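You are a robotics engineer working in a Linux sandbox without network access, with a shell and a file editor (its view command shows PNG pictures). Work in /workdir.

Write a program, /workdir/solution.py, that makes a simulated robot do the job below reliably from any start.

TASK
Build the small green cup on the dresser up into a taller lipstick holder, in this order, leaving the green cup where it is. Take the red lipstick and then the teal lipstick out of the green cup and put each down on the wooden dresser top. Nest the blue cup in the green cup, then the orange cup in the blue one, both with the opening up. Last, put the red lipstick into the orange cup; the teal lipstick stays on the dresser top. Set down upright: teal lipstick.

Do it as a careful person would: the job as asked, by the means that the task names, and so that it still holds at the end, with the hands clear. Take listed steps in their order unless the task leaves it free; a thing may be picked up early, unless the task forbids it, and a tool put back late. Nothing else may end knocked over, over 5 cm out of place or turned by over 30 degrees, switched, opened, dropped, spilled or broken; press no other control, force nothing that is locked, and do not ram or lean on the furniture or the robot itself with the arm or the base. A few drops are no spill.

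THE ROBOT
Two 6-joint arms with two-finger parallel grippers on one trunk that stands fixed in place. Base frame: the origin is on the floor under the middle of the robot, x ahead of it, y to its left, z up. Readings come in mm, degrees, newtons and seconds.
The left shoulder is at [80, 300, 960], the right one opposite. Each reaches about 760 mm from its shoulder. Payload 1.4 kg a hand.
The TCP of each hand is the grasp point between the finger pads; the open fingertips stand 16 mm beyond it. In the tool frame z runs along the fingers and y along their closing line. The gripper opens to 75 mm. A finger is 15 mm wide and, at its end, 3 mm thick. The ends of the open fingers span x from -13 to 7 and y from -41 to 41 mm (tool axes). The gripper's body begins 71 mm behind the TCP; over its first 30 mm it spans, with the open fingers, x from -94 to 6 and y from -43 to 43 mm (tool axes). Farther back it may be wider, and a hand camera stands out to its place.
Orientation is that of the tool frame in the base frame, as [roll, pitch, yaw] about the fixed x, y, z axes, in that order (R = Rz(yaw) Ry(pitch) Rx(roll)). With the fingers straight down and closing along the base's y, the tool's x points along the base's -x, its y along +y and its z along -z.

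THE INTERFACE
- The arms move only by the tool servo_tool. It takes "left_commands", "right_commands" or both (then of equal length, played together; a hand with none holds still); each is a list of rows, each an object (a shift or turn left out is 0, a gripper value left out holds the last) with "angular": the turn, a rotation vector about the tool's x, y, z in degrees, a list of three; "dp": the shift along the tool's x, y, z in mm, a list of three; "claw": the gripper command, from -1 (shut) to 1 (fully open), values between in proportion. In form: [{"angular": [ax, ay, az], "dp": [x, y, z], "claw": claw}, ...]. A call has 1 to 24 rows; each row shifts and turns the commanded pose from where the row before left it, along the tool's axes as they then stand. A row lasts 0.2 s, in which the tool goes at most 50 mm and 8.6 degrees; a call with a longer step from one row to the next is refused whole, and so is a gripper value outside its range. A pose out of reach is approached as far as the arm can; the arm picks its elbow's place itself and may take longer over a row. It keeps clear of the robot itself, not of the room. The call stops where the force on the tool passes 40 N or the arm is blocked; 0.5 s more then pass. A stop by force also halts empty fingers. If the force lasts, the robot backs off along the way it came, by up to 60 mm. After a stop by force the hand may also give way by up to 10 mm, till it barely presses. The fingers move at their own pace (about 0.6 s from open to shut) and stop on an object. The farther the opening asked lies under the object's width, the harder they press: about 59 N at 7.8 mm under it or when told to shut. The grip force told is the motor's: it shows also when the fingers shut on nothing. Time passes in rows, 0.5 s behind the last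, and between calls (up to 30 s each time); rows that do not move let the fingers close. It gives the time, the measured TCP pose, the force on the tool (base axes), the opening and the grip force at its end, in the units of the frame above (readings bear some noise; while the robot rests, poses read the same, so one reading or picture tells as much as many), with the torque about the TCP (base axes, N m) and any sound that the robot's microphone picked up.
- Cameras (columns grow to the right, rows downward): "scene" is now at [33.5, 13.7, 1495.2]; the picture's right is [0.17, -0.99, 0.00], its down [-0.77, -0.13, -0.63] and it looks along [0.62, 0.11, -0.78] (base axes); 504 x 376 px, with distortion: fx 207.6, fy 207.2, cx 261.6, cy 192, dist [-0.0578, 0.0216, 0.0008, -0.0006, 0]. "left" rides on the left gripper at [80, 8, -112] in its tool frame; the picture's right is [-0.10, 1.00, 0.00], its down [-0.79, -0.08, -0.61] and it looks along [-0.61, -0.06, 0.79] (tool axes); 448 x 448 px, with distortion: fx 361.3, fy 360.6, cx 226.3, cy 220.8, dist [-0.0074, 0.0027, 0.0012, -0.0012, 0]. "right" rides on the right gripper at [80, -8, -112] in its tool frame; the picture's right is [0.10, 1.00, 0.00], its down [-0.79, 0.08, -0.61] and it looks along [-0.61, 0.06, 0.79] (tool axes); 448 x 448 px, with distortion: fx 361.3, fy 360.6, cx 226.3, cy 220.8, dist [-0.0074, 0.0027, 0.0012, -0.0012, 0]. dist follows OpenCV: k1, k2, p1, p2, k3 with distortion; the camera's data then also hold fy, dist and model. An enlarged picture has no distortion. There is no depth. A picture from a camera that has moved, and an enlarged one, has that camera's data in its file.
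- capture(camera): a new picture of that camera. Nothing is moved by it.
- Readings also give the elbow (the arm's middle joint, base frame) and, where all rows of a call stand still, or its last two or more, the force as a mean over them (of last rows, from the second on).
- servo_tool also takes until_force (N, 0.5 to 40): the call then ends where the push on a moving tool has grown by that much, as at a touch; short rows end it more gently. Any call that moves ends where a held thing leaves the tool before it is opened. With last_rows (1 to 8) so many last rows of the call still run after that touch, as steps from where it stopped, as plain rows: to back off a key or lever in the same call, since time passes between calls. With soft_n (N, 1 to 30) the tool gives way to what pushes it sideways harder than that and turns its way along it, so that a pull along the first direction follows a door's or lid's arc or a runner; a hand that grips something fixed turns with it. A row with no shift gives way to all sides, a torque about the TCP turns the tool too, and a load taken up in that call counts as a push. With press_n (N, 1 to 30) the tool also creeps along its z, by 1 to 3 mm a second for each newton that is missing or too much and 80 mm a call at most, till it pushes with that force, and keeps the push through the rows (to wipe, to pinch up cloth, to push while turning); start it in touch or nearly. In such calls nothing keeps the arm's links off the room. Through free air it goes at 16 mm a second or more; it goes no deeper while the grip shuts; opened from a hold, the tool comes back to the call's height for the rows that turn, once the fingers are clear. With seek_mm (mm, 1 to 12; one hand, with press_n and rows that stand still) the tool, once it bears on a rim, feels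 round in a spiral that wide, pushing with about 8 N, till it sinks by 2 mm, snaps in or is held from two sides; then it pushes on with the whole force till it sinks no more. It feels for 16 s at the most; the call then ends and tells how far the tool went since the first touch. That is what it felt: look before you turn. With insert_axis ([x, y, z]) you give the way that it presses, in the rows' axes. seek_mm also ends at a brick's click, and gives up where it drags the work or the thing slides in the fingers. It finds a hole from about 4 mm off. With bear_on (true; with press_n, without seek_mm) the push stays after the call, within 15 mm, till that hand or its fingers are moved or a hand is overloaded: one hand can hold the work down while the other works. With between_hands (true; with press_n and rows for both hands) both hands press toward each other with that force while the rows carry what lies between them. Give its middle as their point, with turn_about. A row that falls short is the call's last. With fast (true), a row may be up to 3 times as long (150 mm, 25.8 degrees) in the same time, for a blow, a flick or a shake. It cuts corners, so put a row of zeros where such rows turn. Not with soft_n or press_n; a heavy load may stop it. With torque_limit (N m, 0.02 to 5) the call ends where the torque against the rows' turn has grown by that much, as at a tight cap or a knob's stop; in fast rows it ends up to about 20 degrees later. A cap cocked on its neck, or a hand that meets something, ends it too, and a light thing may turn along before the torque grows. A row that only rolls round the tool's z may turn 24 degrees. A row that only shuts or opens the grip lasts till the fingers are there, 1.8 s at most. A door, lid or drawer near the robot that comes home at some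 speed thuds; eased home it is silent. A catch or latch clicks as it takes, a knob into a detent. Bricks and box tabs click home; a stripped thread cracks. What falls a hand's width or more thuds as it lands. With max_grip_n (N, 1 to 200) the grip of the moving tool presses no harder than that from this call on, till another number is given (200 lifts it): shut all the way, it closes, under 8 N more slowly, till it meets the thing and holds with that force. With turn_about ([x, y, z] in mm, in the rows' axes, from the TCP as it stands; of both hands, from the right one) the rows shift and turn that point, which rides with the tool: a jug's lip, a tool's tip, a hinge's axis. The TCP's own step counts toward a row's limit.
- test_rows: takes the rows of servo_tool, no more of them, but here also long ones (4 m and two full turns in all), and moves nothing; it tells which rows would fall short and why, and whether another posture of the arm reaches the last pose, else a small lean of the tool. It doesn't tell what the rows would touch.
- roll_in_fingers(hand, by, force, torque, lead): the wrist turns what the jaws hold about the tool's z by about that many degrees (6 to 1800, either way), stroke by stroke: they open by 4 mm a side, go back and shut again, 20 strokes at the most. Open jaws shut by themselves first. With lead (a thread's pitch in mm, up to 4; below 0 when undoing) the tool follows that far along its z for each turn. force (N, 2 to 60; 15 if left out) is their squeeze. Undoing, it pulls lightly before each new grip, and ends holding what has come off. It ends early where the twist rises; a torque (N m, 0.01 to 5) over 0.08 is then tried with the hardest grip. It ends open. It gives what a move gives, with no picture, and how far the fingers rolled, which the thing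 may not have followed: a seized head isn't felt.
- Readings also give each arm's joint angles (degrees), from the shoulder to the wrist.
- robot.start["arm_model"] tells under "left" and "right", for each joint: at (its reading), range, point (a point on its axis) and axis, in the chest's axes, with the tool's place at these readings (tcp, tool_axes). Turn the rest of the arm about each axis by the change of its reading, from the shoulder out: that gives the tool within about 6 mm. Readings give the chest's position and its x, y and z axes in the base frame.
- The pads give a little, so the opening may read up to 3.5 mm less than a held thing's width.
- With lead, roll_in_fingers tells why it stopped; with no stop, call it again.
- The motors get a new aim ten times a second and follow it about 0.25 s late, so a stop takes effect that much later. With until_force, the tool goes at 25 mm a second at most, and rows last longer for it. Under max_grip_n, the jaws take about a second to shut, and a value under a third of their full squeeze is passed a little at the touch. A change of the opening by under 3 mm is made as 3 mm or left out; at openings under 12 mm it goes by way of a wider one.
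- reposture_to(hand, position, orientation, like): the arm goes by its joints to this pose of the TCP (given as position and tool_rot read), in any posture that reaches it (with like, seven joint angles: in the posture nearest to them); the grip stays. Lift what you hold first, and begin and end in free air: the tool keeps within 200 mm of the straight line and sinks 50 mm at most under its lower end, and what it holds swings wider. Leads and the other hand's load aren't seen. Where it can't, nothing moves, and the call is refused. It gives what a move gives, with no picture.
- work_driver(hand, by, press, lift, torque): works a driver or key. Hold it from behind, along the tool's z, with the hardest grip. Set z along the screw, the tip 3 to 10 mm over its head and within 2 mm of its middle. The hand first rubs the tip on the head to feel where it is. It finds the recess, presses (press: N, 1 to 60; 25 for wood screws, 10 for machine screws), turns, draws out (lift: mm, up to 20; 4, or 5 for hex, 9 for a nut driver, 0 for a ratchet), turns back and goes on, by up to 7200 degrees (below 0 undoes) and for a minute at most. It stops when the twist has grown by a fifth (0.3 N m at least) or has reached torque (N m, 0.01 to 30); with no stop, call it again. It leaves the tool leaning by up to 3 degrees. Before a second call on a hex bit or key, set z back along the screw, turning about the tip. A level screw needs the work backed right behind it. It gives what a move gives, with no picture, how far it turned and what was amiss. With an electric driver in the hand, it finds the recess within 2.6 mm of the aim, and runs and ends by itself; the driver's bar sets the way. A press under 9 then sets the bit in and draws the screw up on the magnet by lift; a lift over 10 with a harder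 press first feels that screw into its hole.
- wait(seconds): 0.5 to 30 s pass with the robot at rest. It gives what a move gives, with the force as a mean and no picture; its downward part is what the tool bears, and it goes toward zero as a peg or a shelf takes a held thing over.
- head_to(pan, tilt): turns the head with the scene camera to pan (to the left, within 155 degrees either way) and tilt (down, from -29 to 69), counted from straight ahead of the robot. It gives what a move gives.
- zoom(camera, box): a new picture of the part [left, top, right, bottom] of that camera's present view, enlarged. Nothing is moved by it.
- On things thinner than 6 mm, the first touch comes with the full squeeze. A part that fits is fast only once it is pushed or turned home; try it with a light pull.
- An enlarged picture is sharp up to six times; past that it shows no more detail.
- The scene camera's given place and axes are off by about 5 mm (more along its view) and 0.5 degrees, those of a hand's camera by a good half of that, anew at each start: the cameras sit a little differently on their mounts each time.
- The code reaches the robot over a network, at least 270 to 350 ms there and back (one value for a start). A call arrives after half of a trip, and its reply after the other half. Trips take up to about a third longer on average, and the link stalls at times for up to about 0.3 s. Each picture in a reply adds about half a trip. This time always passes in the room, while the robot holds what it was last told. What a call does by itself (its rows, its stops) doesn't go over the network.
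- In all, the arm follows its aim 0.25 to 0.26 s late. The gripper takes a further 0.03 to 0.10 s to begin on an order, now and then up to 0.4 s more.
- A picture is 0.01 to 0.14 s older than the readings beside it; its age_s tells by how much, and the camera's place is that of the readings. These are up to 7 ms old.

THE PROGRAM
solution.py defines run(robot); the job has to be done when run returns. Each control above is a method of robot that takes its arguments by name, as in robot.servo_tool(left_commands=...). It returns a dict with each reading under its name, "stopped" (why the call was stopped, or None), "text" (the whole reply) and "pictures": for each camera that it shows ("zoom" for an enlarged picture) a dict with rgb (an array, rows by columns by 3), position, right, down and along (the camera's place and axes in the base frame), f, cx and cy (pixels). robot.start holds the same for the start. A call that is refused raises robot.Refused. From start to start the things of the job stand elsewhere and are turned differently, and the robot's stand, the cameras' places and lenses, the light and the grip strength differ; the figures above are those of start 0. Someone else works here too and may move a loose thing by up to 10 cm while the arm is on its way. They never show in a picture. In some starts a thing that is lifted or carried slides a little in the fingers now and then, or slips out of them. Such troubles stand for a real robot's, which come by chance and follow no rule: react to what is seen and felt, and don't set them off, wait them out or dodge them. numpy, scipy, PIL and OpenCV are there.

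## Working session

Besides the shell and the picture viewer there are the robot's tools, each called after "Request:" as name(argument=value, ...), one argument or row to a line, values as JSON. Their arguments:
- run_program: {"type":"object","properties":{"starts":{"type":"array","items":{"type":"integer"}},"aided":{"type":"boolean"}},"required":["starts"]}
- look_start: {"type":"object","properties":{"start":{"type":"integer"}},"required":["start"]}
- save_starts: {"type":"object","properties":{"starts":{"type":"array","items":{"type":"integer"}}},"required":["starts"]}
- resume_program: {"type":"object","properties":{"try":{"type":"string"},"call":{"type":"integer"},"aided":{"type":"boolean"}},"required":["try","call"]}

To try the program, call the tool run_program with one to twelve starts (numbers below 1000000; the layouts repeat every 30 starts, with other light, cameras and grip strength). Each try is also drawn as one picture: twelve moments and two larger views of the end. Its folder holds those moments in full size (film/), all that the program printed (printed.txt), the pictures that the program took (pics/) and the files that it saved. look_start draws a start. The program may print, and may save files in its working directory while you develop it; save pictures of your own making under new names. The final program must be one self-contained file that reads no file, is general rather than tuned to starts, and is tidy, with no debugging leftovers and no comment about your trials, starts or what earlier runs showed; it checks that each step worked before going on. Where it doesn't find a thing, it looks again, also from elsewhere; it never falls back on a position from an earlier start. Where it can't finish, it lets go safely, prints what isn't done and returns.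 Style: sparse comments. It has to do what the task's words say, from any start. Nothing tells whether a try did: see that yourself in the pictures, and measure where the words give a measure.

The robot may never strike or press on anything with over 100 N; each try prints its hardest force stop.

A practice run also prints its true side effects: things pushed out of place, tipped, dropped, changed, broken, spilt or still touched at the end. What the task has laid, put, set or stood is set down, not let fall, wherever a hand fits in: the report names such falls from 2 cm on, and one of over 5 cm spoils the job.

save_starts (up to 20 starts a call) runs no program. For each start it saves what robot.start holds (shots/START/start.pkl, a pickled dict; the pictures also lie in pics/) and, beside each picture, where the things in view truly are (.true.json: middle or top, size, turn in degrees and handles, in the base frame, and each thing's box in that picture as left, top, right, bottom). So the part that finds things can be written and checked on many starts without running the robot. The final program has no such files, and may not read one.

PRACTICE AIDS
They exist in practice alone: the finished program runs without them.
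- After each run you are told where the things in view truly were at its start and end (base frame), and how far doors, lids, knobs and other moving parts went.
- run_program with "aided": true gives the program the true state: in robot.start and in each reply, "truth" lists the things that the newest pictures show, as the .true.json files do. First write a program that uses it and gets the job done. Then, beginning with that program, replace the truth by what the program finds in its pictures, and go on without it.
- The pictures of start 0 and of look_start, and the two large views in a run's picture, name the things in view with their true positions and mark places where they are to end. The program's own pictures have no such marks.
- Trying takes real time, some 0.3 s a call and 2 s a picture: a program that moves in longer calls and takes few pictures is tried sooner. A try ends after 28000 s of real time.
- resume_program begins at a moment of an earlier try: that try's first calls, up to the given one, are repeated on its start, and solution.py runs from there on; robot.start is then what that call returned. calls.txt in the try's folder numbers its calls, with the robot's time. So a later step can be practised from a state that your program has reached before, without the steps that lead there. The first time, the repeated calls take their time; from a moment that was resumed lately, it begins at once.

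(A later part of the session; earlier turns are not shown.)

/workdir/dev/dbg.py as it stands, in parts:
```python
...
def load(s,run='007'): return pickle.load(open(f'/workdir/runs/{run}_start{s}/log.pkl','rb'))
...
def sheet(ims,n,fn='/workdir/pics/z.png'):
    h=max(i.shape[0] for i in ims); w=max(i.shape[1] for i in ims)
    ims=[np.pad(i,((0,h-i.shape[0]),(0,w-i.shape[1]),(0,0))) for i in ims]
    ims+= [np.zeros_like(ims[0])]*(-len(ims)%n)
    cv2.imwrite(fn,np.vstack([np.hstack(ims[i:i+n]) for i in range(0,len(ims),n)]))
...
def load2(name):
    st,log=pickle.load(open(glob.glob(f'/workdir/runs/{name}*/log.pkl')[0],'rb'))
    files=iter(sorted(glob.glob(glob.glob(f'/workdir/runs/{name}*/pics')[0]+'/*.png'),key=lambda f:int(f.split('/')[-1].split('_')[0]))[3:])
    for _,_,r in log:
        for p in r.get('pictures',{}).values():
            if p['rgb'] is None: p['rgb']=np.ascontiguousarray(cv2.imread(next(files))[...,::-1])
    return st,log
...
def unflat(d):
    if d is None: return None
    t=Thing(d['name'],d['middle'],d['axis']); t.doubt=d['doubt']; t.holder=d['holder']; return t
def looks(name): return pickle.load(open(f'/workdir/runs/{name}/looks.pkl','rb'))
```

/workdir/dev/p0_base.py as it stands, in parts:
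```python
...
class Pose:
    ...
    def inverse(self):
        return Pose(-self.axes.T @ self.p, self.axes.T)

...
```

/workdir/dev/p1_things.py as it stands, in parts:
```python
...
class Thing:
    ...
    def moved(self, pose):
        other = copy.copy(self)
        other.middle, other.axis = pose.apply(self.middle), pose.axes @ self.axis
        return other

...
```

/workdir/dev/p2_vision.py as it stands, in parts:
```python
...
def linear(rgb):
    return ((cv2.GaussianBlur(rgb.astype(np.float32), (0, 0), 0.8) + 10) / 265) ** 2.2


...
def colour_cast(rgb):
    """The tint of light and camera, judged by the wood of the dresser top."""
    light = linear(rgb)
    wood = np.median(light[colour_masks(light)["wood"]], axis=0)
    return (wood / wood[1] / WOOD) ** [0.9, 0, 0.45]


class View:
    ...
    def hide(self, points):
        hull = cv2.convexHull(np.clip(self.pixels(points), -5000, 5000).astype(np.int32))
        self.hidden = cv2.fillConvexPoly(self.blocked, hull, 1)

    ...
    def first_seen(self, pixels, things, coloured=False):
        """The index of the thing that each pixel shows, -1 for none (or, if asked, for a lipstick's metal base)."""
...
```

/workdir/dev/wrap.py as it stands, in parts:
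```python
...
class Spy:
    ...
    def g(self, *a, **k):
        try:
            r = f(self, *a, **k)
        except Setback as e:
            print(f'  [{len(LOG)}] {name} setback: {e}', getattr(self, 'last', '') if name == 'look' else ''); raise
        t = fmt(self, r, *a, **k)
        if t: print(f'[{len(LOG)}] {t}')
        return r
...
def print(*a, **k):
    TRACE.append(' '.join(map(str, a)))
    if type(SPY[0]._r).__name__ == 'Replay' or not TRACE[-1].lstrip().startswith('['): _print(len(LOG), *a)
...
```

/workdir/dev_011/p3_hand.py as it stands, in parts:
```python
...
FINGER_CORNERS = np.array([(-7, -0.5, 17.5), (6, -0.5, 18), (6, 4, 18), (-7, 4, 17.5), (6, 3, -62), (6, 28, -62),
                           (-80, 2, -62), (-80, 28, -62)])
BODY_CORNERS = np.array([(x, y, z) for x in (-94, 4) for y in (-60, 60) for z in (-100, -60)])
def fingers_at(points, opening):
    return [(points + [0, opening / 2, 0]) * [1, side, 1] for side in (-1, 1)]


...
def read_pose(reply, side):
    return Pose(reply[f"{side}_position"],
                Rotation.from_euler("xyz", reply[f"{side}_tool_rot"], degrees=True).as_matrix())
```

View /workdir/pics/z.png

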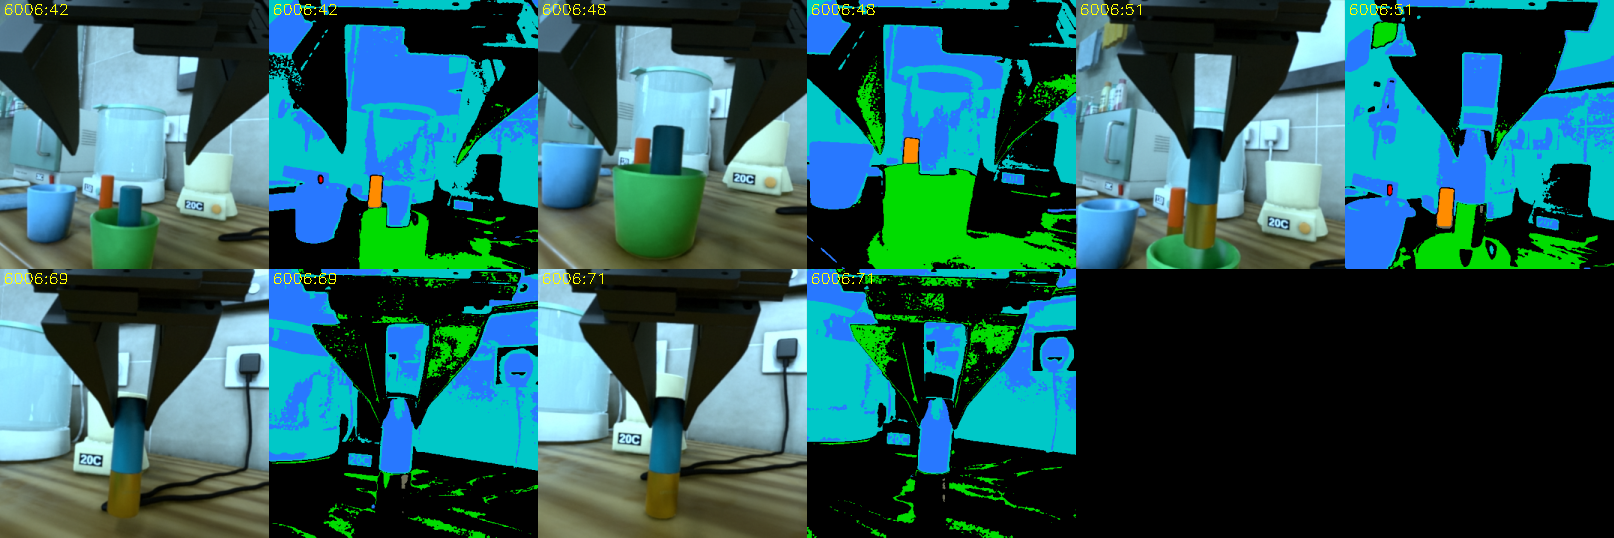

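```bash
cd /workdir; head -90 runs/014_start6006/trace.txt | cut -c1-260; cat dev/dbg.py
```

```text
[1]     move 1 miss [0.4, -1.1, -0.2] 0.5
[2]     move 1 miss [1.3, 0.5, 1.2] 0.7
[9] survey green:None[537.9, 60.3, 865.4]/0/0.96 blue:None[530.7, 179.2, 870.4]/0/0.95 orange:None[613.2, -197.1, 865.6]/0/0.97 teal:green[531.9, 50.3, 883.7]/0/0.90 red:green[543.6, 70.9, 883.5]/0/0.93
[11]     move 1 miss [0.7, 0.4, -0.1] 0.2
[12]   look True [549.0, 122.9, 969.6] az -81 tilt 45 err [7.6, -7.8, -0.8] sc [0.89, 0.83, 0.98] chi 2 n [146.0, 43.0, 54.0]
[13]     move 1 miss [0.4, 0.5, 0.0] 0.3
[14]   look True [539.7, 102.9, 934.2] az -82 tilt 45 err [7.8, -7.4, -1.7] sc [0.92, 0.72, 0.96] chi 0 n [125.0, 38.0, 52.0]
[15]     move 1 miss [-0.2, -0.1, 1.4] 0.2
[16]   look True [541.5, 82.9, 917.2] az -82 tilt 45 err [8.2, -7.1, -1.3] sc [0.93, 0.72, 0.91] chi 0 n [118.0, 37.0, 52.0]
[17]     move 1 miss [0.0, -0.6, -2.4] 0.2
[18]     move 1 miss [-0.8, 0.1, 0.3] 0.4
[19]   look True [539.6, 81.9, 916.2] az -83 tilt 45 err [8.0, -7.5, -1.4] sc [0.91, 0.76, 0.95] chi 0 n [117.0, 35.0, 50.0]
[21]     move 1 miss [1.3, 2.0, -3.0] 0.4
[22]   look True [540.0, 89.3, 982.1] az -83 tilt 51 err [7.2, -8.7, -1.6] sc [0.91] chi 1 n [60.0] held [15.2, -0.6, 33.0] lean 4.7 [0.53, 0.82, 1.37, 3.67]
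[22] took red left [542.3, 81.0, 915.6] az -82 tilt 45 opening 20.2
[24]     move 2 miss [-1.5, 0.1, -0.9] 0.3
[25]   look True [601.5, 178.9, 936.8] az -14 tilt 45 err [3.1, -2.7, -4.3] sc [0.99] chi 1 n [42.0] held [15.1, -0.6, 33.1] lean 1.8 [0.64, 0.68, 1.41, 1.53]
[26]     move 1 miss [-0.8, -0.3, 0.8] 0.3
[27]   look True [605.1, 173.6, 920.4] az -15 tilt 46 err [3.0, -2.5, -3.5] sc [0.93] chi 1 n [59.0] held [15.3, -0.7, 33.2] lean 0.8 [0.88, 0.86, 3.48, 0.22]
[33]     lower of 16.7: [-5.1, -5.6, -7.3, -7.8, -7.9, -7.9] middle [619.4, 169.8, 878.3]
[35]     move 1 miss [1.8, 0.5, 0.3] 0.5
[36]     move 1 miss [0.4, -0.2, 1.5] 0.5
[36] let go at [620.0, 170.0, 877.5] in None
[40] survey green:None[537.9, 60.3, 865.3]/0/0.98 blue:None[531.2, 179.2, 870.3]/1/0.94 orange:None[613.2, -197.1, 865.6]/0/0.97 teal:green[532.6, 50.6, 882.9]/0/0.90 red:None[618.8, 170.1, 877.3]/0/0.83
[41]     move 1 miss [-0.1, 0.2, -2.1] 0.2
[42]   look True [479.5, 10.8, 959.9] az 37 tilt 57 err [1.9, -10.9, 0.1] sc [0.86, 0.32] chi 1 n [135.0, 50.0]
[43]     move 1 miss [-0.4, -0.5, -0.1] 0.3
[44]   look True [504.7, 32.4, 928.9] az 38 tilt 55 err [0.3, -9.4, -0.3] sc [0.72, 0.33] chi 1 n [182.0, 49.0]
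[45]     move 1 miss [0.3, -2.4, -0.6] 0.3
[46]     move 1 miss [1.4, 1.0, 1.2] 0.4
[47]     move 1 miss [0.1, -0.2, -0.7] 0.2
[48]   look True [526.2, 44.4, 911.8] az 37 tilt 55 err [0.6, -9.9, -0.7] sc [0.68, 0.45] chi 0 n [181.0, 45.0]
[50]     move 1 miss [-1.8, -2.9, -9.7] 1.5
  [51] look setback: the teal one is not seen in the hand (array([0.68344127, 0.45047619]), np.float64(0.17002771568319136), array([181.000001,  45.000001]))
  [51] take setback: the teal one is not seen in the hand 
Looking again: the teal one is not seen in the hand.
[53]     move 1 miss [-0.5, -1.1, -2.8] 0.4
[68]     move 2 miss [0.7, -0.5, 0.9] 0.3
[69]   look None [640.5, -29.8, 933.6] az 22 tilt 55 err [1.3, -9.6, -0.9] held [15.3, 0.0, 23.5] lean 0.0 [0.41, 0.36, 0.71, 10.39]
[70]     move 1 miss [-1.4, -1.0, -4.5] 0.7
[71]   look None [638.0, -31.0, 907.8] az 22 tilt 54 err [1.2, -9.7, -0.9] held [-3.3, 0.1, 11.8] lean 3.3 [0.34, 0.58, 2.5, 22.07]
[74]     lower of 34.1: [-1.1, -0.5, -1.4] middle [652.4, -25.6, 902.4]
  [74] let_go setback: the teal one has met something on its way down 
Looking again: the teal one has met something on its way down.
[76]     move 1 miss [0.8, 0.3, 0.0] 0.3
[96]     move 1 miss [-0.7, -0.5, -3.3] 0.6
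[97]   look None [667.3, -90.2, 907.7] az 23 tilt 57 err [1.1, -9.9, -0.8] held [-3.3, 0.1, 11.7] lean 0.5 [0.52, 0.24, 1.58, 10.9]
[98]     move 1 miss [5.0, 1.2, 15.6] 2.0
[99]   look None [673.2, -88.5, 905.4] az 23 tilt 59 err [0.9, -10.0, -0.7] held [-3.3, 0.0, 11.7] lean 2.1 [0.58, 0.24, 1.37, 14.82]
[102]     lower of 32.8: [0.5, 0.0, 0.0] middle [688.7, -83.1, 902.8]
  [102] let_go setback: the teal one has met something on its way down 
Looking again: the teal one has met something on its way down.
[104]     move 1 miss [1.0, -0.2, -0.3] 0.4
[113]     move 1 miss [-1.3, -1.5, -3.0] 0.5
[114]   look None [637.1, -31.0, 908.1] az 23 tilt 57 err [0.9, -9.8, -0.8] held [-3.4, 0.1, 11.8] lean 0.4 [0.58, 0.38, 1.72, 10.29]
[115]     move 1 miss [4.8, 2.7, 15.7] 2.1
[116]   look None [642.8, -27.3, 905.6] az 23 tilt 59 err [0.8, -9.9, -0.7] held [-3.4, 0.1, 11.8] lean 2.1 [0.58, 0.38, 1.6, 15.89]
[119]     lower of 33.0: [0.6, -0.2, -0.1] middle [657.8, -20.9, 902.8]
  [119] let_go setback: the teal one has met something on its way down 
Looking again: the teal one has met something on its way down.
[121]     move 1 miss [0.2, 0.3, -0.2] 0.1
[136]     move 1 miss [-1.8, 1.0, -4.1] 0.3
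[137]   look None [651.5, -89.0, 907.0] az 22 tilt 57 err [0.9, -10.0, -0.8] held [-3.4, 0.0, 11.8] lean 0.3 [0.58, 0.31, 1.15, 9.94]
[138]     move 1 miss [5.7, 2.5, 14.9] 2.4
[139]   look None [658.9, -87.4, 904.8] az 22 tilt 60 err [0.8, -10.0, -0.7] held [-3.4, 0.0, 11.8] lean 2.5 [0.55, 0.27, 1.23, 14.88]
[142]     lower of 32.3: [0.0, -0.1, 0.3] middle [673.4, -82.0, 902.4]
  [142] let_go setback: the teal one has met something on its way down 
Looking again: the teal one has met something on its way down.
[144]     move 1 miss [-0.0, -0.1, -0.1] 0.1
[158]     move 1 miss [1.0, -1.6, -5.0] 0.6
[159]   look None [639.3, -31.1, 906.3] az 22 tilt 57 err [0.9, -9.8, -0.8] held [-3.4, 0.1, 11.8] lean 0.6 [0.58, 0.36, 1.72, 9.72]
[160]     move 1 miss [5.6, 2.0, 15.0] 2.0
[161]   look None [643.6, -27.8, 904.9] az 22 tilt 59 err [0.8, -9.9, -0.7] held [-3.4, 0.1, 11.8] lean 2.1 [0.58, 0.37, 1.53, 15.11]
[164]     lower of 32.3: [0.6, 0.2, 0.4] middle [658.6, -21.2, 902.6]
  [164] let_go setback: the teal one has met something on its way down 
Looking again: the teal one has met something on its way down.
[167]     move 1 miss [0.0, 0.0, 0.0] 0.0
[185]     move 1 miss [-0.7, 1.2, -4.9] 0.5
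[186]   look None [667.3, -88.7, 906.0] az 23 tilt 57 err [1.1, -9.9, -0.8] held [-3.4, 0.0, 11.8] lean 0.6 [0.49, 0.26, 2.11, 10.86]
[187]     move 1 miss [5.5, 2.2, 14.3] 2.5
[188]   look None [673.5, -87.6, 904.2] az 23 tilt 60 err [0.9, -10.0, -0.7] held [-3.4, -0.0, 11.7] lean 2.4 [0.54, 0.24, 2.08, 15.41]
[191]     lower of 31.7: [0.3, 0.2, 0.3] middle [688.9, -82.3, 901.9]
  [191] let_go setback: the teal one has met something on its way down 
[195]     lower of 34.4: [-0.2, -0.3, -0.2] middle [692.0, -81.1, 902.0]
[198]     move 1 miss [-5.7, -4.3, -9.9] 2.2
[199]     move 2 miss [-5.9, 1.2, -1.3] 0.5
[206] survey green:None[536.3, 58.2, 864.9]/1/0.99 blue:None[531.1, 179.2, 870.3]/1/0.94 orange:None[613.2, -197.2, 865.6]/0/0.97 teal:None[696.0, -77.1, 877.6]/0/0.85 red:None[619.0, 170.1, 877.1]/0/0.82
Not done: putting the blue one into the green cup.
Not done: putting the orange one into the blue cup.
Not done: putting the red one into the orange cup.
import pickle,cv2,numpy as np,sys
import glob
def lib():
    g={}
    exec(compile(''.join(open(f).read() for f in sorted(glob.glob('/workdir/dev/p[0-9]_*.py'))),'lib','exec'),g); return g
globals().update(lib())
def load(s,run='007'): return pickle.load(open(f'/workdir/runs/{run}_start{s}/log.pkl','rb'))
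def draw(v,things,scale=1,flip=False,crop=None,text=None):
    im=v.rgb[...,::-1].copy(); im[v.hidden>0]=im[v.hidden>0]//2+40
    im=cv2.resize(im,None,fx=scale,fy=scale,interpolation=cv2.INTER_CUBIC)
    for t in things:
        p,n,f,w=v.edges(t,things,3)
        for u,ff,ww in zip(v.pixels(p),f,w):
            ok=ww>0 and np.linalg.norm(u-ff)<1.5
            q=(u+.5)*scale-.5
            cv2.circle(im,(int(round(q[0])),int(round(q[1]))),1 if scale>1.2 else 0,(255,255,255) if ok else (255,0,255),-1)
    if crop:
        c=v.pixels(np.mean([t.middle for t in things],0))*scale
        im=cv2.getRectSubPix(im,crop,(float(round(c[0])),float(round(c[1]))))
    if flip: im=np.ascontiguousarray(im[::-1,::-1])
    if text: cv2.putText(im,text,(3,14),0,0.45,(0,255,255),1)
    return im
def sheet(ims,n,fn='/workdir/pics/z.png'):
    h=max(i.shape[0] for i in ims); w=max(i.shape[1] for i in ims)
    ims=[np.pad(i,((0,h-i.shape[0]),(0,w-i.shape[1]),(0,0))) for i in ims]
    ims+= [np.zeros_like(ims[0])]*(-len(ims)%n)
    cv2.imwrite(fn,np.vstack([np.hstack(ims[i:i+n]) for i in range(0,len(ims),n)]))
def truth_things(T,red_first=None):
    out={}
    lids=[]
    for t in T:
        if t['name']=='dosing cup': out['blue']=Thing('blue',t['centre'])
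        if t['name']=='stacking cup':
            n='green' if t['size'][0]>62 else 'orange'; out[n]=Thing(n,t['centre'])
            if n=='green': yaw=t['yaw']
    for n in out: out[n].middle[2]=TABLE+out[n].height/2
    g=out['green'].middle
    for n,sg in (('red',1),('teal',-1)):
        out[n]=Thing(n,g+sg*11.4*heading(yaw+90)); out[n].middle[2]=921-out[n].height/2
    return out
def load2(name):
    st,log=pickle.load(open(glob.glob(f'/workdir/runs/{name}*/log.pkl')[0],'rb'))
    files=iter(sorted(glob.glob(glob.glob(f'/workdir/runs/{name}*/pics')[0]+'/*.png'),key=lambda f:int(f.split('/')[-1].split('_')[0]))[3:])
    for _,_,r in log:
        for p in r.get('pictures',{}).values():
            if p['rgb'] is None: p['rgb']=np.ascontiguousarray(cv2.imread(next(files))[...,::-1])
    return st,log
class Replay:
    replay=True
    class Refused(Exception): pass
    class End(BaseException): pass
    def __init__(s,name,upto=10**9): s.start,s.log=load2(name); s.n=0; s.upto=upto
    def __getattr__(s,name):
        def call(**kw):
            if s.n>=min(len(s.log),s.upto) or s.log[s.n][0]!=name: raise Replay.End(f'diverged at {s.n+1} {name}')
            s.n+=1; return s.log[s.n-1][2]
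        return call
import json
def pic(run,n):
    f=glob.glob(f'/workdir/runs/{run}*/pics/{n:03d}_*.png')[0]
    d=json.load(open(f[:-4]+'.json')); d['rgb']=np.ascontiguousarray(cv2.imread(f)[...,::-1]); return d
def unflat(d):
    if d is None: return None
    t=Thing(d['name'],d['middle'],d['axis']); t.doubt=d['doubt']; t.holder=d['holder']; return t
def looks(name): return pickle.load(open(f'/workdir/runs/{name}/looks.pkl','rb'))
```

```bash
cd /workdir/dev; ls ../runs | tr '\n' ' '; ls ../shots | tr '\n' ' '; cat t19.py t28.py lk.sh; cat > t34.py <<'E'
from dbg import *
import os
ims=[]
for run in sorted(glob.glob('/workdir/runs/014_*')):
    st,log=pickle.load(open(run+'/log.pkl','rb'))
    for cam in ('scene','left','right'):
        im=cv2.resize(np.ascontiguousarray(st['pictures'][cam]['rgb'][...,::-1]),(176,176),interpolation=cv2.INTER_AREA)
        cv2.putText(im,run[-4:]+cam[0],(3,14),0,0.5,(0,255,255),1); ims.append(im)
sheet(ims,9)
E
python3 t34.py
```

```text
002_start1 004_start0 005_start0 006_start0 007_start0 007_start14 007_start23 007_start5 008_start21 009_start21 009_start5 010_start21 011_start0 011_start21 011_start23 011_start5 012_start1 012_start18 012_start2 012_start23 012_start24 012_start29 012_start3 012_start4 012_start5 012_start6 012_start7 012_start8 013_start3000 013_start3002 013_start3008 013_start3009 013_start3010 013_start3011 013_start3012 013_start3013 013_start3014 013_start3016 013_start3023 013_start3026 014_start3009 014_start3013 014_start6001 014_start6003 014_start6004 014_start6005 014_start6006 014_start6007 014_start6015 014_start6017 014_start6019 014_start6020 0 1 10 11 12 13 14 15 16 17 18 19 2 20 21 22 23 24 25 26 27 28 29 3 4 5 6 7 8 9 # replay a run with a frozen library; dump the inputs and results of every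 look and survey
import sys,pickle,glob,copy,numpy as np,types
import dbg
src=open(sys.argv[1]).read().split('# ---- dev only')[0]
def flat(t): return None if t is None else dict(name=t.name,middle=t.middle.copy(),axis=t.axis.copy(),doubt=t.doubt.copy(),holder=t.holder)
def fp(P): return None if P is None else (P.p.copy(),P.axes.copy())
for d in sorted(glob.glob('/workdir/runs/'+sys.argv[2]+'*/log.pkl'))[int(sys.argv[3])::2]:
    name=d.split('/')[-2]; g={}; exec(src,g)
    R=dbg.Replay(name); out=[]
    look0=g['Arm'].look
    def state(a,things): return dict(error=a.error.copy(),error_doubt=a.error_doubt.copy(),last_look=fp(a.last_look),mount=fp(a.mount),opening=a.opening,held=flat(a.held),things=[flat(t) for t in things],pose=fp(a.pose))
    def look(a,things,focus=()):
        rec=dict(kind='look',n=R.n,side=a.side,before=state(a,things),focus=[t.name for t in focus],result='setback'); out.append(rec)
        try:
            rec['result']=look0(a,things,focus); return rec['result']
        finally: rec['after']=state(a,things)
    g['Arm'].look=look
    sv0=g['Head'].survey
    def survey(h,exp):
        rec=dict(kind='survey',n=R.n,before=[flat(t) for t in exp.values()]); out.append(rec)
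        r=sv0(h,exp); rec['end']=R.n; rec['after']=[flat(t) for t in r[0].values()]; rec['shift']=h.shift.copy(); rec['edge']=r[1].edge; return r
    g['Head'].survey=survey
    try: g['run'](R)
    except dbg.Replay.End as e: print(name,e)
    print(name,R.n,len(R.log),len(out),flush=True)
    pickle.dump(out,open(f'/workdir/runs/{name}/looks.pkl','wb'))
from dbg import *
class One:
    def __init__(s,st): s.start=st
    def capture(s,camera): return s.reply
def rebuild(st,rec,log,arms={}):
    key=(id(st),rec['side'])
    if key not in arms: arms[key]=Arm(One(st),rec['side'],np.sqrt(colour_cast(st['pictures']['scene']['rgb'])))
    a=arms[key]; b=rec['before']; a.robot.reply=log[rec['n']][2]
    a.error,a.error_doubt,a.last_look,a.opening,a.held=b['error'].copy(),b['error_doubt'].copy(),Pose(*b['last_look']),b['opening'],unflat(b['held'])
    a.mount=Pose(*b['mount']) if b['mount'] else None
    th=[unflat(t) for t in b['things']]
    return a,th,[t for n in rec['focus'] for t in th if t.name==n]
if __name__=='__main__':
  keep=[]
  for d in sorted(glob.glob('/workdir/runs/'+sys.argv[1]+'*/looks.pkl'))[int(sys.argv[2])::2]:
    name=d.split('/')[-2]; st,log=load2(name); keep.append(st)
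    if name[-4:]=='3013': continue
    for rec in looks(name):
        if rec['kind']!='look': continue
        a,th,focus=rebuild(st,rec,log); a.last=None
        try: r=a.look(th,focus)
        except Setback as e: r='setback'
        P=Pose(*rec['after']['pose']); dh=0
        if a.held: h=unflat(rec['after']['held']); dh=max(norm(h.middle-a.held.middle),angle(h.axis,a.held.axis))
        sc=float(a.last[0]@a.last[2]/a.last[2].sum()) if a.last else 1
        print(name[-4:],rec['n']+1,rec['result'],r,f'{P.gap(a.pose)[0]:.1f} {P.gap(a.pose)[1]:.1f} {dh:.1f} {sc:.2f}',f'{max(a.last_held[:2]):.2f}' if a.held else 1,rec['focus'],a.held and a.held.name,'STRAYS'+str(a.strays) if a.strays else '',flush=True)
export OMP_NUM_THREADS=1 OPENBLAS_NUM_THREADS=1; (python3 t28.py "$1" 0 > /tmp/a0 2>&1 &  python3 t28.py "$1" 1 > /tmp/a1 2>&1; wait); cat /tmp/a0 /tmp/a1 | awk '$3!=$4||$5>1.5||$6>1||$7>1.5||$8<0.66||$9<0.55'; cat /tmp/a0 /tmp/a1 | wc -l
```

View /workdir/pics/z.png

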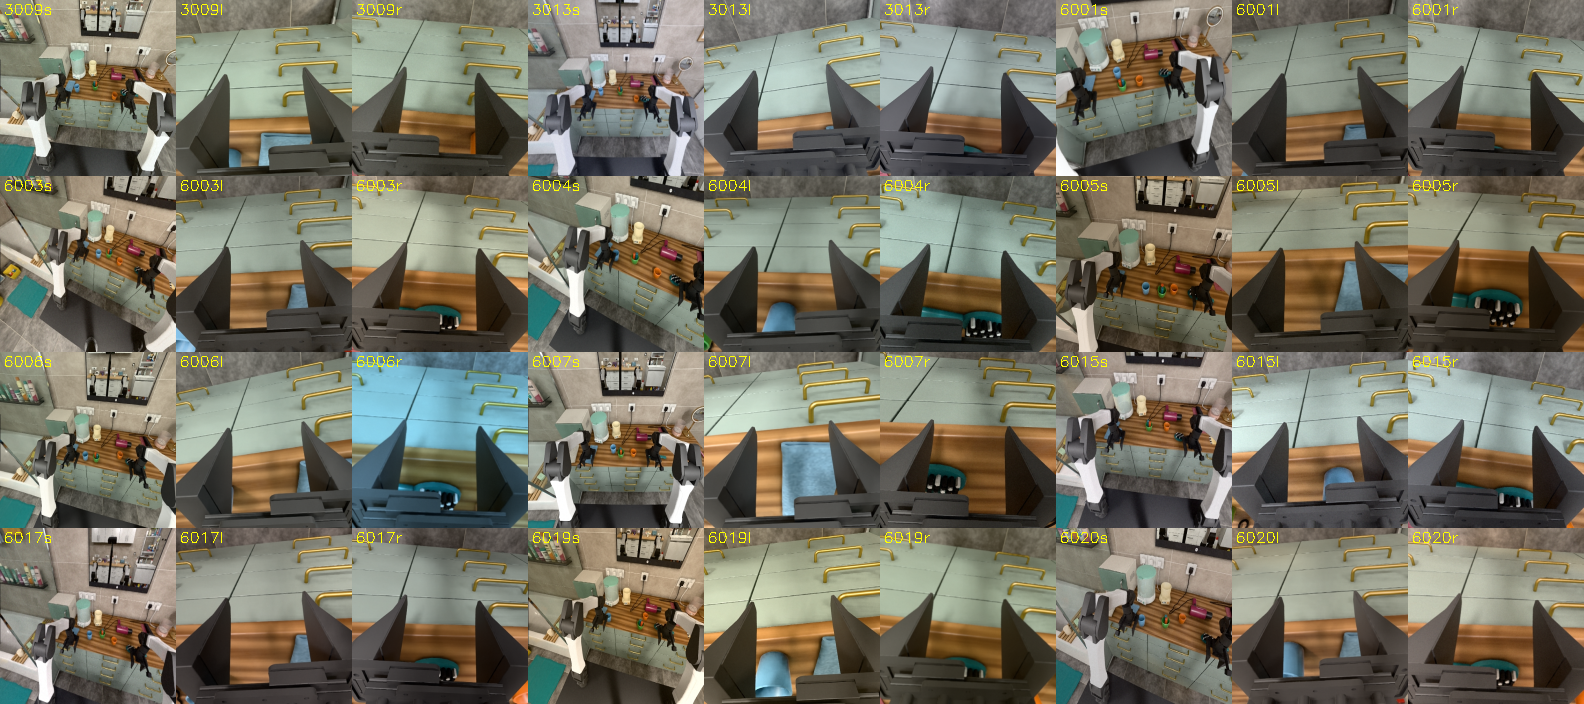

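```bash
cd /workdir/dev; sed -i 's/^    sv0=g.*$//; s/^    def survey(h,exp):/    def survey(h,names,exp):/; s/r=sv0(h,exp)/r=sv0(h,names,exp)/; s/; rec\[.edge.\]=r\[1\].edge//' t19.py; sed -i "s/^    def survey(h,names,exp):/    sv0=g['Head'].survey\n    def survey(h,names,exp):/" t19.py
export OMP_NUM_THREADS=1 OPENBLAS_NUM_THREADS=1; time (python3 t19.py sol_014.py 014 0 > /tmp/r0 2>&1 & python3 t19.py sol_014.py 014 1 > /tmp/r1 2>&1; wait); cat /tmp/r0 /tmp/r1 | tail -40
```

```text
Looking again: the orange one has met something on its way down.
Looking again: the orange one has met something on its way down.
Looking again: the orange one has met something on its way down.
Looking again: the orange one has met something on its way down.
014_start3009 352 352 88
014_start6001 156 156 43
014_start6004 133 133 39
Looking again: the teal one is not seen in the hand.
Looking again: the teal one has met something on its way down.
Looking again: the teal one has met something on its way down.
Looking again: the teal one has met something on its way down.
Looking again: the teal one has met something on its way down.
Looking again: the teal one has met something on its way down.
Not done: putting the blue one into the green cup.
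Not done: putting the orange one into the blue cup.
Not done: putting the red one into the orange cup.
014_start6006 206 206 32
014_start6015 151 151 42
014_start6019 158 158 45
Looking again: the orange one has met something on its way down.
Looking again: the orange one has met something on its way down.
014_start3013 224 224 57
014_start6003 148 148 43
014_start6005 156 156 41
014_start6007 149 149 42
014_start6017 141 141 43
014_start6020 160 160 41
real	2m56.932s
user	5m31.103s
sys	0m2.371s
```

```bash
cd /workdir/dev; cat > t35.py <<'E'
# per look: median linear colours of the things (log ratios), per camera
from dbg import *
import t28
out=[]
for d in sorted(glob.glob('/workdir/runs/01[34]*/looks.pkl'))[int(sys.argv[1])::2]:
    name=d.split('/')[-2]; st,log=load2(name)
    for rec in looks(name):
        if rec['kind']!='look' or rec['result'] is not True: continue
        b=rec['after']
        if not b['mount']: continue
        p=log[rec['n']][2]['pictures'][rec['side']]; v=View(p); v.pose=Pose(*b['mount'])
        for corners in [*fingers_at(FINGER_CORNERS,b['opening']),BODY_CORNERS]: v.hide(corners)
        P=Pose(*b['pose']); v.pose=P@v.pose
        th=[unflat(t) for t in b['things']]+([unflat(b['held']).moved(P)] if b['held'] else [])
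        grid=np.stack(np.meshgrid(np.arange(0,448,3.),np.arange(0,448,3.)),-1)
        seen=v.first_seen(grid,th,True); L=linear(v.rgb)[::3,::3]; hid=v.hidden[::3,::3]>0
        r=dict(run=name,side=rec['side'],n=rec['n']+1,mean=np.mean(linear(v.rgb),axis=(0,1)))
        for i,t in enumerate(th):
            m=ndimage.binary_erosion((seen==i)&~hid,iterations=2)
            if m.sum()>15: r[t.name]=np.median(L[m],0)
        out.append(r)
pickle.dump(out,open(f'/tmp/col{sys.argv[1]}.pkl','wb'))
E
export OMP_NUM_THREADS=1; python3 t35.py 0 & python3 t35.py 1; wait
cat > t36.py <<'E'
from dbg import *
D=pickle.load(open('/tmp/col0.pkl','rb'))+pickle.load(open('/tmp/col1.pkl','rb'))
lr=lambda c: np.log(np.array([c[0]/c[1],c[2]/c[1]]))
names=['green','blue','orange','teal','red']
med={n:np.median([lr(r[n]) for r in D if n in r],0) for n in names}
print({n:np.round(v,2) for n,v in med.items()})
f=lambda v:' '.join(f'{x:5.2f}' for x in v)
for run in sorted({r['run'] for r in D}):
    st,_=pickle.load(open(f'/workdir/runs/{run}/log.pkl','rb'))
    hc=lr(colour_cast(st['pictures']['scene']['rgb']))
    for side in ('left','right'):
        R=[r for r in D if r['run']==run and r['side']==side]
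        if not R: continue
        v=View(st['pictures'][side]); L=linear(v.rgb)
        v.pose=read_pose(st,side).inverse()@v.pose
        for corners in [*fingers_at(FINGER_CORNERS,75),BODY_CORNERS]: v.hide(corners)
        m=ndimage.binary_erosion(v.hidden>0,iterations=14)
        s=f'{run[-4:]} {side[0]} head {f(hc)} | hand {f(lr(np.median(L[m],0)))} |'
        for n in names:
            a=[lr(r[n])-med[n] for r in R if n in r]
            s+=f' {n[0]} '+(f(np.median(a,0)) if a else ' '*11)
        print(s)
print()
for r in D:
    if r['run'][-4:]=='6006': print(r['side'],r['n'],f(lr(r['mean'])),' '.join(n[0]+' '+f(lr(r[n])-med[n]) for n in names if n in r))
E
python3 t36.py
```

```text
{'green': array([-1.61, -2.28], dtype=float32), 'blue': array([-0.91,  0.4 ], dtype=float32), 'orange': array([ 1.47, -3.73], dtype=float32), 'teal': array([-2.8 ,  0.14], dtype=float32), 'red': array([ 2.18, -2.76], dtype=float32)}
3000 l head  0.13 -0.11 | hand  0.19 -0.19 | g -0.00 -0.15 b  0.06 -0.03 o  0.06 -0.05 t -0.03 -0.00 r  0.11 -0.29
3002 l head -0.01 -0.03 | hand  0.02 -0.03 | g  0.01 -0.22 b -0.04  0.05 o -0.04  0.04 t -0.06  0.09 r -0.03 -0.00
3008 l head  0.04 -0.17 | hand  0.04 -0.27 | g -0.07  0.04 b -0.02 -0.07 o -0.02 -0.08 t -0.13 -0.06 r -0.03 -0.49
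3008 r head  0.04 -0.17 | hand  0.12 -0.36 | g  0.13 -0.54 b  0.21 -0.40 o  0.02  0.39 t -0.59 -0.08 r -0.04  0.34
3010 l head  0.02  0.02 | hand  0.14 -0.04 | g  0.19  0.68 b  0.17 -0.00 o  0.03  0.79 t  0.37  0.02 r  0.07  0.41
3011 l head  0.06 -0.12 | hand  0.04 -0.22 | g  0.04  0.50 b  0.01 -0.03 o -0.08 -0.22 t -0.65 -0.01 r -0.05 -0.33
3011 r head  0.06 -0.12 | hand  0.09 -0.19 | g -0.23 -0.08 b -0.08  0.03 o -0.02 -0.18 t -0.17  0.00 r  0.02 -0.22
3012 l head -0.01  0.02 | hand -0.07  0.09 | g -0.58  0.51 b -0.25  0.14 o -0.03 -0.19 t -0.43  0.14 r  0.03  0.00
3012 r head -0.01  0.02 | hand -0.04  0.01 | g -0.84  0.50 b -0.15  0.12 o -0.04  0.10 t             r  0.04  0.18
3013 l head -0.09  0.16 | hand -0.03  0.05 | g -0.04  0.16 b             o  0.14 -0.03 t  2.89 -0.25 r -0.09  0.67
3013 r head -0.09  0.16 | hand  0.00  0.12 | g  0.08  0.79 b             o             t  0.38  0.13 r            
3014 l head  0.01  0.05 | hand  0.05  0.02 | g -0.08  0.42 b  0.02  0.07 o  0.00  0.31 t  0.17  0.13 r  0.04  0.37
3016 l head  0.04  0.03 | hand  0.01  0.00 | g -0.08  0.15 b  0.04  0.04 o  0.00 -0.09 t  0.18  0.10 r -0.09  0.90
3016 r head  0.04  0.03 | hand  0.01 -0.06 | g  0.02 -0.03 b  0.03  0.01 o -0.05  1.28 t  1.00  0.01 r -0.02  0.87
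3023 l head  0.08 -0.09 | hand -0.02 -0.08 | g -0.03 -0.33 b -0.17  0.02 o -0.06  0.05 t -0.28  0.05 r -0.07  0.16
3023 r head  0.08 -0.09 | hand  0.12 -0.18 | g  0.18 -0.87 b             o             t  0.48 -0.09 r  0.05 -0.16
3026 l head -0.06 -0.03 | hand -0.11  0.07 | g -0.29 -0.03 b -0.17  0.10 o -0.11  0.29 t -0.56  0.12 r -0.04  0.19
3009 l head -0.07 -0.09 | hand  0.01 -0.33 | g -0.05  0.01 b -0.06 -0.12 o             t  0.16 -0.09 r -0.08 -0.26
3009 r head -0.07 -0.09 | hand  0.09 -0.43 | g  0.19 -0.41 b  0.00 -0.11 o -0.02 -0.07 t -0.21 -0.09 r -0.06  0.04
3013 l head -0.09  0.16 | hand -0.03  0.05 | g -0.12  0.21 b -0.03  0.04 o -0.08  0.99 t  0.16  0.08 r -0.04  0.80
3013 r head -0.09  0.16 | hand  0.00  0.12 | g -0.11  0.05 b  0.01  0.11 o  0.05  0.42 t  0.46  0.16 r  0.11  0.31
6001 l head -0.02 -0.05 | hand  0.09 -0.13 | g -0.03 -0.01 b -0.06  0.00 o  0.01 -0.00 t -0.24 -0.02 r  0.05 -0.19
6001 r head -0.02 -0.05 | hand  0.09 -0.14 | g -0.17  0.44 b -0.24  0.02 o -0.02  0.82 t  0.18 -0.07 r  0.02 -0.27
6003 l head  0.04 -0.15 | hand  0.13 -0.20 | g  0.18 -0.37 b  0.04 -0.02 o  0.01 -0.05 t  0.04 -0.01 r -0.01 -0.10
6003 r head  0.04 -0.15 | hand  0.25 -0.37 | g  0.31 -0.75 b  0.23 -0.29 o  0.29  0.73 t  1.07 -0.44 r  0.08 -0.26
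6004 l head -0.00 -0.10 | hand  0.02 -0.16 | g -0.08 -0.29 b -0.08 -0.00 o -0.01  0.28 t -0.17 -0.02 r  0.01 -0.15
6004 r head -0.00 -0.10 | hand -0.15 -0.12 | g -0.17 -0.31 b -0.16  0.02 o -0.08  0.05 t -0.04  0.07 r -0.12 -0.70
6005 l head  0.04 -0.21 | hand  0.20 -0.41 | g  0.28 -0.26 b  0.12 -0.11 o  0.04 -0.31 t -0.15 -0.07 r  0.08 -0.75
6005 r head  0.04 -0.21 | hand  0.31 -0.55 | g  0.54  0.14 b  0.19 -0.17 o  0.07 -0.15 t  0.20 -0.14 r  0.07 -0.70
6006 l head -0.02 -0.10 | hand  0.01 -0.15 | g -0.44  0.15 b -0.28  0.09 o  0.03 -0.47 t -0.64  0.05 r -0.02  0.05
6006 r head -0.02 -0.10 | hand -0.72  0.25 | g -0.81  0.64 b -0.72  0.37 o             t -0.76  0.35 r -0.72  0.16
6007 l head -0.03 -0.07 | hand  0.03 -0.12 | g -0.08  0.08 b -0.02 -0.01 o -0.00 -0.48 t -0.23  0.02 r -0.00 -0.46
6007 r head -0.03 -0.07 | hand  0.13 -0.37 | g  0.12 -0.02 b  0.03 -0.05 o -0.01  0.32 t -0.02 -0.02 r  0.05 -0.48
6015 l head  0.02  0.03 | hand  0.05  0.02 | g  0.02  0.77 b -0.10  0.07 o  0.13 -0.30 t -0.14  0.11 r -0.03 -0.03
6015 r head  0.02  0.03 | hand  0.01  0.08 | g  0.17 -0.38 b  0.03  0.10 o -0.02  0.11 t  0.04  0.16 r -0.05  0.41
6017 l head  0.04 -0.02 | hand  0.26 -0.11 | g  0.03 -0.30 b  0.04  0.01 o  0.18  0.05 t -0.17  0.03 r  0.20  0.16
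6017 r head  0.04 -0.02 | hand  0.16 -0.06 | g -0.03 -0.51 b  0.24 -0.20 o  0.08  0.76 t  0.28 -0.04 r  0.10 -0.05
6019 l head  0.01 -0.16 | hand  0.22 -0.52 | g  0.17 -0.53 b  0.02 -0.17 o  0.09 -0.32 t -0.11 -0.23 r  0.04 -0.62
6019 r head  0.01 -0.16 | hand  0.15 -0.54 | g -0.07 -0.10 b  0.01 -0.13 o -0.04 -0.64 t -0.02 -0.12 r -0.05 -0.66
6020 l head  0.02  0.01 | hand  0.19 -0.16 | g  0.30  0.29 b  0.19 -0.07 o  0.13 -0.42 t  0.52 -0.06 r  0.11 -0.20
6020 r head  0.02  0.01 | hand  0.26 -0.22 | g  0.20  0.84 b  0.24 -0.08 o  0.09  0.36 t  0.70 -0.03 r            

left 12  0.15 -0.23 g -0.24  0.03 b -0.09  0.05 o  0.02 -0.49 t -0.51  0.06 r -0.05 -0.17
left 14  0.10 -0.18 g -0.44  0.15 b -0.31  0.09 o  0.03 -0.47 t -0.89  0.01 r -0.04  0.05
left 16  0.04 -0.11 g -0.44  0.21 b -0.34  0.10 o  0.04 -0.19 t -0.53  0.05 r  0.00  0.11
left 19  0.02 -0.10 g -0.45  0.24 b -0.32  0.09 o  0.04 -0.27 t -0.64  0.07 r -0.02  0.13
left 22  0.18 -0.23 g -1.21 -0.07 o  0.02 -0.53 t -1.01 -0.14 r -0.04  0.09
left 25  0.11 -0.20 b -0.12  0.05 r  0.01 -0.07
left 27  0.05 -0.13 b -0.25  0.08 r  0.03 -0.25
right 42 -0.67  0.12 g -0.78  0.84 b -0.68  0.37 t -1.01  0.39 r -0.72  0.08
right 44 -0.68  0.07 g -0.85  0.57 b -0.72  0.38 t -0.76  0.35 r -0.71  0.16
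right 48 -0.71  0.03 g -0.81  0.64 b -0.75  0.36 t -0.54  0.32 r -0.72  0.45
```

Request:
save_starts(
  starts=[100,101,102,103,104,105,106,107,108,109,110,111,112,113,114,115,116,117,118,119],
)

```text
shots/100: start.pkl, pics/000_scene.true.json, pics/000_right.true.json, pics/000_left.true.json
shots/101: start.pkl, pics/000_scene.true.json, pics/000_right.true.json, pics/000_left.true.json
shots/102: start.pkl, pics/000_scene.true.json, pics/000_right.true.json, pics/000_left.true.json
shots/103: start.pkl, pics/000_scene.true.json, pics/000_right.true.json, pics/000_left.true.json
shots/104: start.pkl, pics/000_scene.true.json, pics/000_right.true.json, pics/000_left.true.json
shots/105: start.pkl, pics/000_scene.true.json, pics/000_right.true.json, pics/000_left.true.json
shots/106: start.pkl, pics/000_scene.true.json, pics/000_right.true.json, pics/000_left.true.json
shots/107: start.pkl, pics/000_scene.true.json, pics/000_right.true.json, pics/000_left.true.json
shots/108: start.pkl, pics/000_scene.true.json, pics/000_right.true.json, pics/000_left.true.json
shots/109: start.pkl, pics/000_scene.true.json, pics/000_right.true.json, pics/000_left.true.json
shots/110: start.pkl, pics/000_scene.true.json, pics/000_right.true.json, pics/000_left.true.json
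shots/111: start.pkl, pics/000_scene.true.json, pics/000_right.true.json, pics/000_left.true.json
shots/112: start.pkl, pics/000_scene.true.json, pics/000_right.true.json, pics/000_left.true.json
shots/113: start.pkl, pics/000_scene.true.json, pics/000_right.true.json, pics/000_left.true.json
shots/114: start.pkl, pics/000_scene.true.json, pics/000_right.true.json, pics/000_left.true.json
shots/115: start.pkl, pics/000_scene.true.json, pics/000_right.true.json, pics/000_left.true.json
shots/116: start.pkl, pics/000_scene.true.json, pics/000_right.true.json, pics/000_left.true.json
shots/117: start.pkl, pics/000_scene.true.json, pics/000_right.true.json, pics/000_left.true.json
shots/118: start.pkl, pics/000_scene.true.json, pics/000_right.true.json, pics/000_left.true.json
shots/119: start.pkl, pics/000_scene.true.json, pics/000_right.true.json, pics/000_left.true.json
```

Request:
save_starts(
  starts=[120,121,122,123,124,125,126,127,128,129,130,131,132,133,134,135,136,137,138,139],
)

```text
shots/120: start.pkl, pics/000_scene.true.json, pics/000_right.true.json, pics/000_left.true.json
shots/121: start.pkl, pics/000_scene.true.json, pics/000_right.true.json, pics/000_left.true.json
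shots/122: start.pkl, pics/000_scene.true.json, pics/000_right.true.json, pics/000_left.true.json
shots/123: start.pkl, pics/000_scene.true.json, pics/000_right.true.json, pics/000_left.true.json
shots/124: start.pkl, pics/000_scene.true.json, pics/000_right.true.json, pics/000_left.true.json
shots/125: start.pkl, pics/000_scene.true.json, pics/000_right.true.json, pics/000_left.true.json
shots/126: start.pkl, pics/000_scene.true.json, pics/000_right.true.json, pics/000_left.true.json
shots/127: start.pkl, pics/000_scene.true.json, pics/000_right.true.json, pics/000_left.true.json
shots/128: start.pkl, pics/000_scene.true.json, pics/000_right.true.json, pics/000_left.true.json
shots/129: start.pkl, pics/000_scene.true.json, pics/000_right.true.json, pics/000_left.true.json
shots/130: start.pkl, pics/000_scene.true.json, pics/000_right.true.json, pics/000_left.true.json
shots/131: start.pkl, pics/000_scene.true.json, pics/000_right.true.json, pics/000_left.true.json
shots/132: start.pkl, pics/000_scene.true.json, pics/000_right.true.json, pics/000_left.true.json
shots/133: start.pkl, pics/000_scene.true.json, pics/000_right.true.json, pics/000_left.true.json
shots/134: start.pkl, pics/000_scene.true.json, pics/000_right.true.json, pics/000_left.true.json
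shots/135: start.pkl, pics/000_scene.true.json, pics/000_right.true.json, pics/000_left.true.json
shots/136: start.pkl, pics/000_scene.true.json, pics/000_right.true.json, pics/000_left.true.json
shots/137: start.pkl, pics/000_scene.true.json, pics/000_right.true.json, pics/000_left.true.json
shots/138: start.pkl, pics/000_scene.true.json, pics/000_right.true.json, pics/000_left.true.json
shots/139: start.pkl, pics/000_scene.true.json, pics/000_right.true.json, pics/000_left.true.json
```

Request:
save_starts(
  starts=[140,141,142,143,144,145,146,147,148,149,150,151,152,153,154,155,156,157,158,159],
)

```text
shots/140: start.pkl, pics/000_scene.true.json, pics/000_right.true.json, pics/000_left.true.json
shots/141: start.pkl, pics/000_scene.true.json, pics/000_right.true.json, pics/000_left.true.json
shots/142: start.pkl, pics/000_scene.true.json, pics/000_right.true.json, pics/000_left.true.json
shots/143: start.pkl, pics/000_scene.true.json, pics/000_right.true.json, pics/000_left.true.json
shots/144: start.pkl, pics/000_scene.true.json, pics/000_right.true.json, pics/000_left.true.json
shots/145: start.pkl, pics/000_scene.true.json, pics/000_right.true.json, pics/000_left.true.json
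shots/146: start.pkl, pics/000_scene.true.json, pics/000_right.true.json, pics/000_left.true.json
shots/147: start.pkl, pics/000_scene.true.json, pics/000_right.true.json, pics/000_left.true.json
shots/148: start.pkl, pics/000_scene.true.json, pics/000_right.true.json, pics/000_left.true.json
shots/149: start.pkl, pics/000_scene.true.json, pics/000_right.true.json, pics/000_left.true.json
shots/150: start.pkl, pics/000_scene.true.json, pics/000_right.true.json, pics/000_left.true.json
shots/151: start.pkl, pics/000_scene.true.json, pics/000_right.true.json, pics/000_left.true.json
shots/152: start.pkl, pics/000_scene.true.json, pics/000_right.true.json, pics/000_left.true.json
shots/153: start.pkl, pics/000_scene.true.json, pics/000_right.true.json, pics/000_left.true.json
shots/154: start.pkl, pics/000_scene.true.json, pics/000_right.true.json, pics/000_left.true.json
shots/155: start.pkl, pics/000_scene.true.json, pics/000_right.true.json, pics/000_left.true.json
shots/156: start.pkl, pics/000_scene.true.json, pics/000_right.true.json, pics/000_left.true.json
shots/157: start.pkl, pics/000_scene.true.json, pics/000_right.true.json, pics/000_left.true.json
shots/158: start.pkl, pics/000_scene.true.json, pics/000_right.true.json, pics/000_left.true.json
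shots/159: start.pkl, pics/000_scene.true.json, pics/000_right.true.json, pics/000_left.true.json
```

```bash
cd /workdir/dev; cat > t37.py <<'E'
from dbg import *
def all_starts():
    S={}
    for f in glob.glob('/workdir/shots/*/start.pkl'): S[f.split('/')[-2]]=pickle.load(open(f,'rb'))
    for f in glob.glob('/workdir/runs/01[3-9]*/log.pkl'): S[f.split('/')[-2].split('start')[1]]=pickle.load(open(f,'rb'))[0]
    return dict(sorted(S.items(),key=lambda kv:int(kv[0])))
lr=lambda c: np.log(np.array([c[0]/c[1],c[2]/c[1]]))
if __name__=='__main__':
    S=all_starts(); rows={}
    for cam in ('scene','left','right'):
        A=[]
        for k,st in S.items():
            rgb=st['pictures'][cam]['rgb']; L=linear(rgb); g=cv2.cvtColor(np.ascontiguousarray(rgb),cv2.COLOR_RGB2GRAY).astype(np.float32)
            l=np.log(L).reshape(-1,3); m=np.median(l-l[:,1:2],0)
            noise=np.median(np.abs(g-cv2.GaussianBlur(g,(0,0),1)))
            sharp=np.percentile(np.abs(cv2.GaussianBlur(g,(0,0),.7)-cv2.GaussianBlur(g,(0,0),1.5)),99)/g.std()
            A.append([m[0],m[2],g.mean(),noise,sharp*100,(rgb>=254).any(-1).mean()*100])
        A=np.array(A); med=np.median(A,0); mad=1.48*np.median(np.abs(A-med),0)+[0,0,0,0,0,1]
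        print(cam,'med',med.round(2),'sd',mad.round(2),'min',A.min(0).round(2),'max',A.max(0).round(2))
        for k,a in zip(S,A):
            if (np.abs(a-med)/mad>3.3).any(): print('  ',k,a.round(2)); rows[k,cam]=1
    ims=[]
    for k,cam in rows:
        im=cv2.resize(np.ascontiguousarray(S[k]['pictures'][cam]['rgb'][...,::-1]),(260,230),interpolation=cv2.INTER_AREA)
        cv2.putText(im,k+cam[0],(3,14),0,0.5,(0,255,255),1); ims.append(im)
    sheet(ims,6)
E
python3 t37.py
```

```text
scene med [ 1.0000e-01 -2.2000e-01  1.1555e+02  1.4400e+00  4.5260e+01  7.6000e-01] sd [ 0.09  0.1  15.04  0.3   4.97  2.1 ] min [-7.000e-02 -4.500e-01  9.220e+01  9.400e-01  3.302e+01  0.000e+00] max [3.1000e-01 2.0000e-02 1.5681e+02 2.1700e+00 5.5910e+01 6.6800e+00]
left med [ 5.0000e-02 -1.8000e-01  1.0362e+02  8.2000e-01  3.7370e+01  3.0000e-02] sd [ 0.09  0.09 16.37  0.25  5.94  1.05] min [-0.2  -0.41 67.88  0.52 23.53  0.  ] max [3.1000e-01 4.0000e-02 1.4855e+02 1.5500e+00 4.9180e+01 6.9900e+00]
   7 [-8.0000e-02 -6.0000e-02  1.4855e+02  9.0000e-01  3.0100e+01  6.9900e+00]
right med [ 9.0000e-02 -1.9000e-01  1.0135e+02  8.3000e-01  3.4970e+01  3.0000e-02] sd [ 0.09  0.11 13.79  0.29  5.96  1.05] min [-0.74 -0.48 80.46  0.53 22.85  0.  ] max [  0.39   0.24 140.15   1.52  47.12   2.08]
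   15 [-2.5000e-01  8.0000e-02  1.1987e+02  1.5200e+00  3.5110e+01  2.0000e-02]
   103 [-3.9000e-01  5.0000e-02  1.1007e+02  6.7000e-01  4.1690e+01  0.0000e+00]
   153 [ 0.39 -0.45 95.69  0.56 33.6   0.16]
   6006 [-7.4000e-01  2.4000e-01  1.1611e+02  6.3000e-01  2.5960e+01  1.0000e-02]
```

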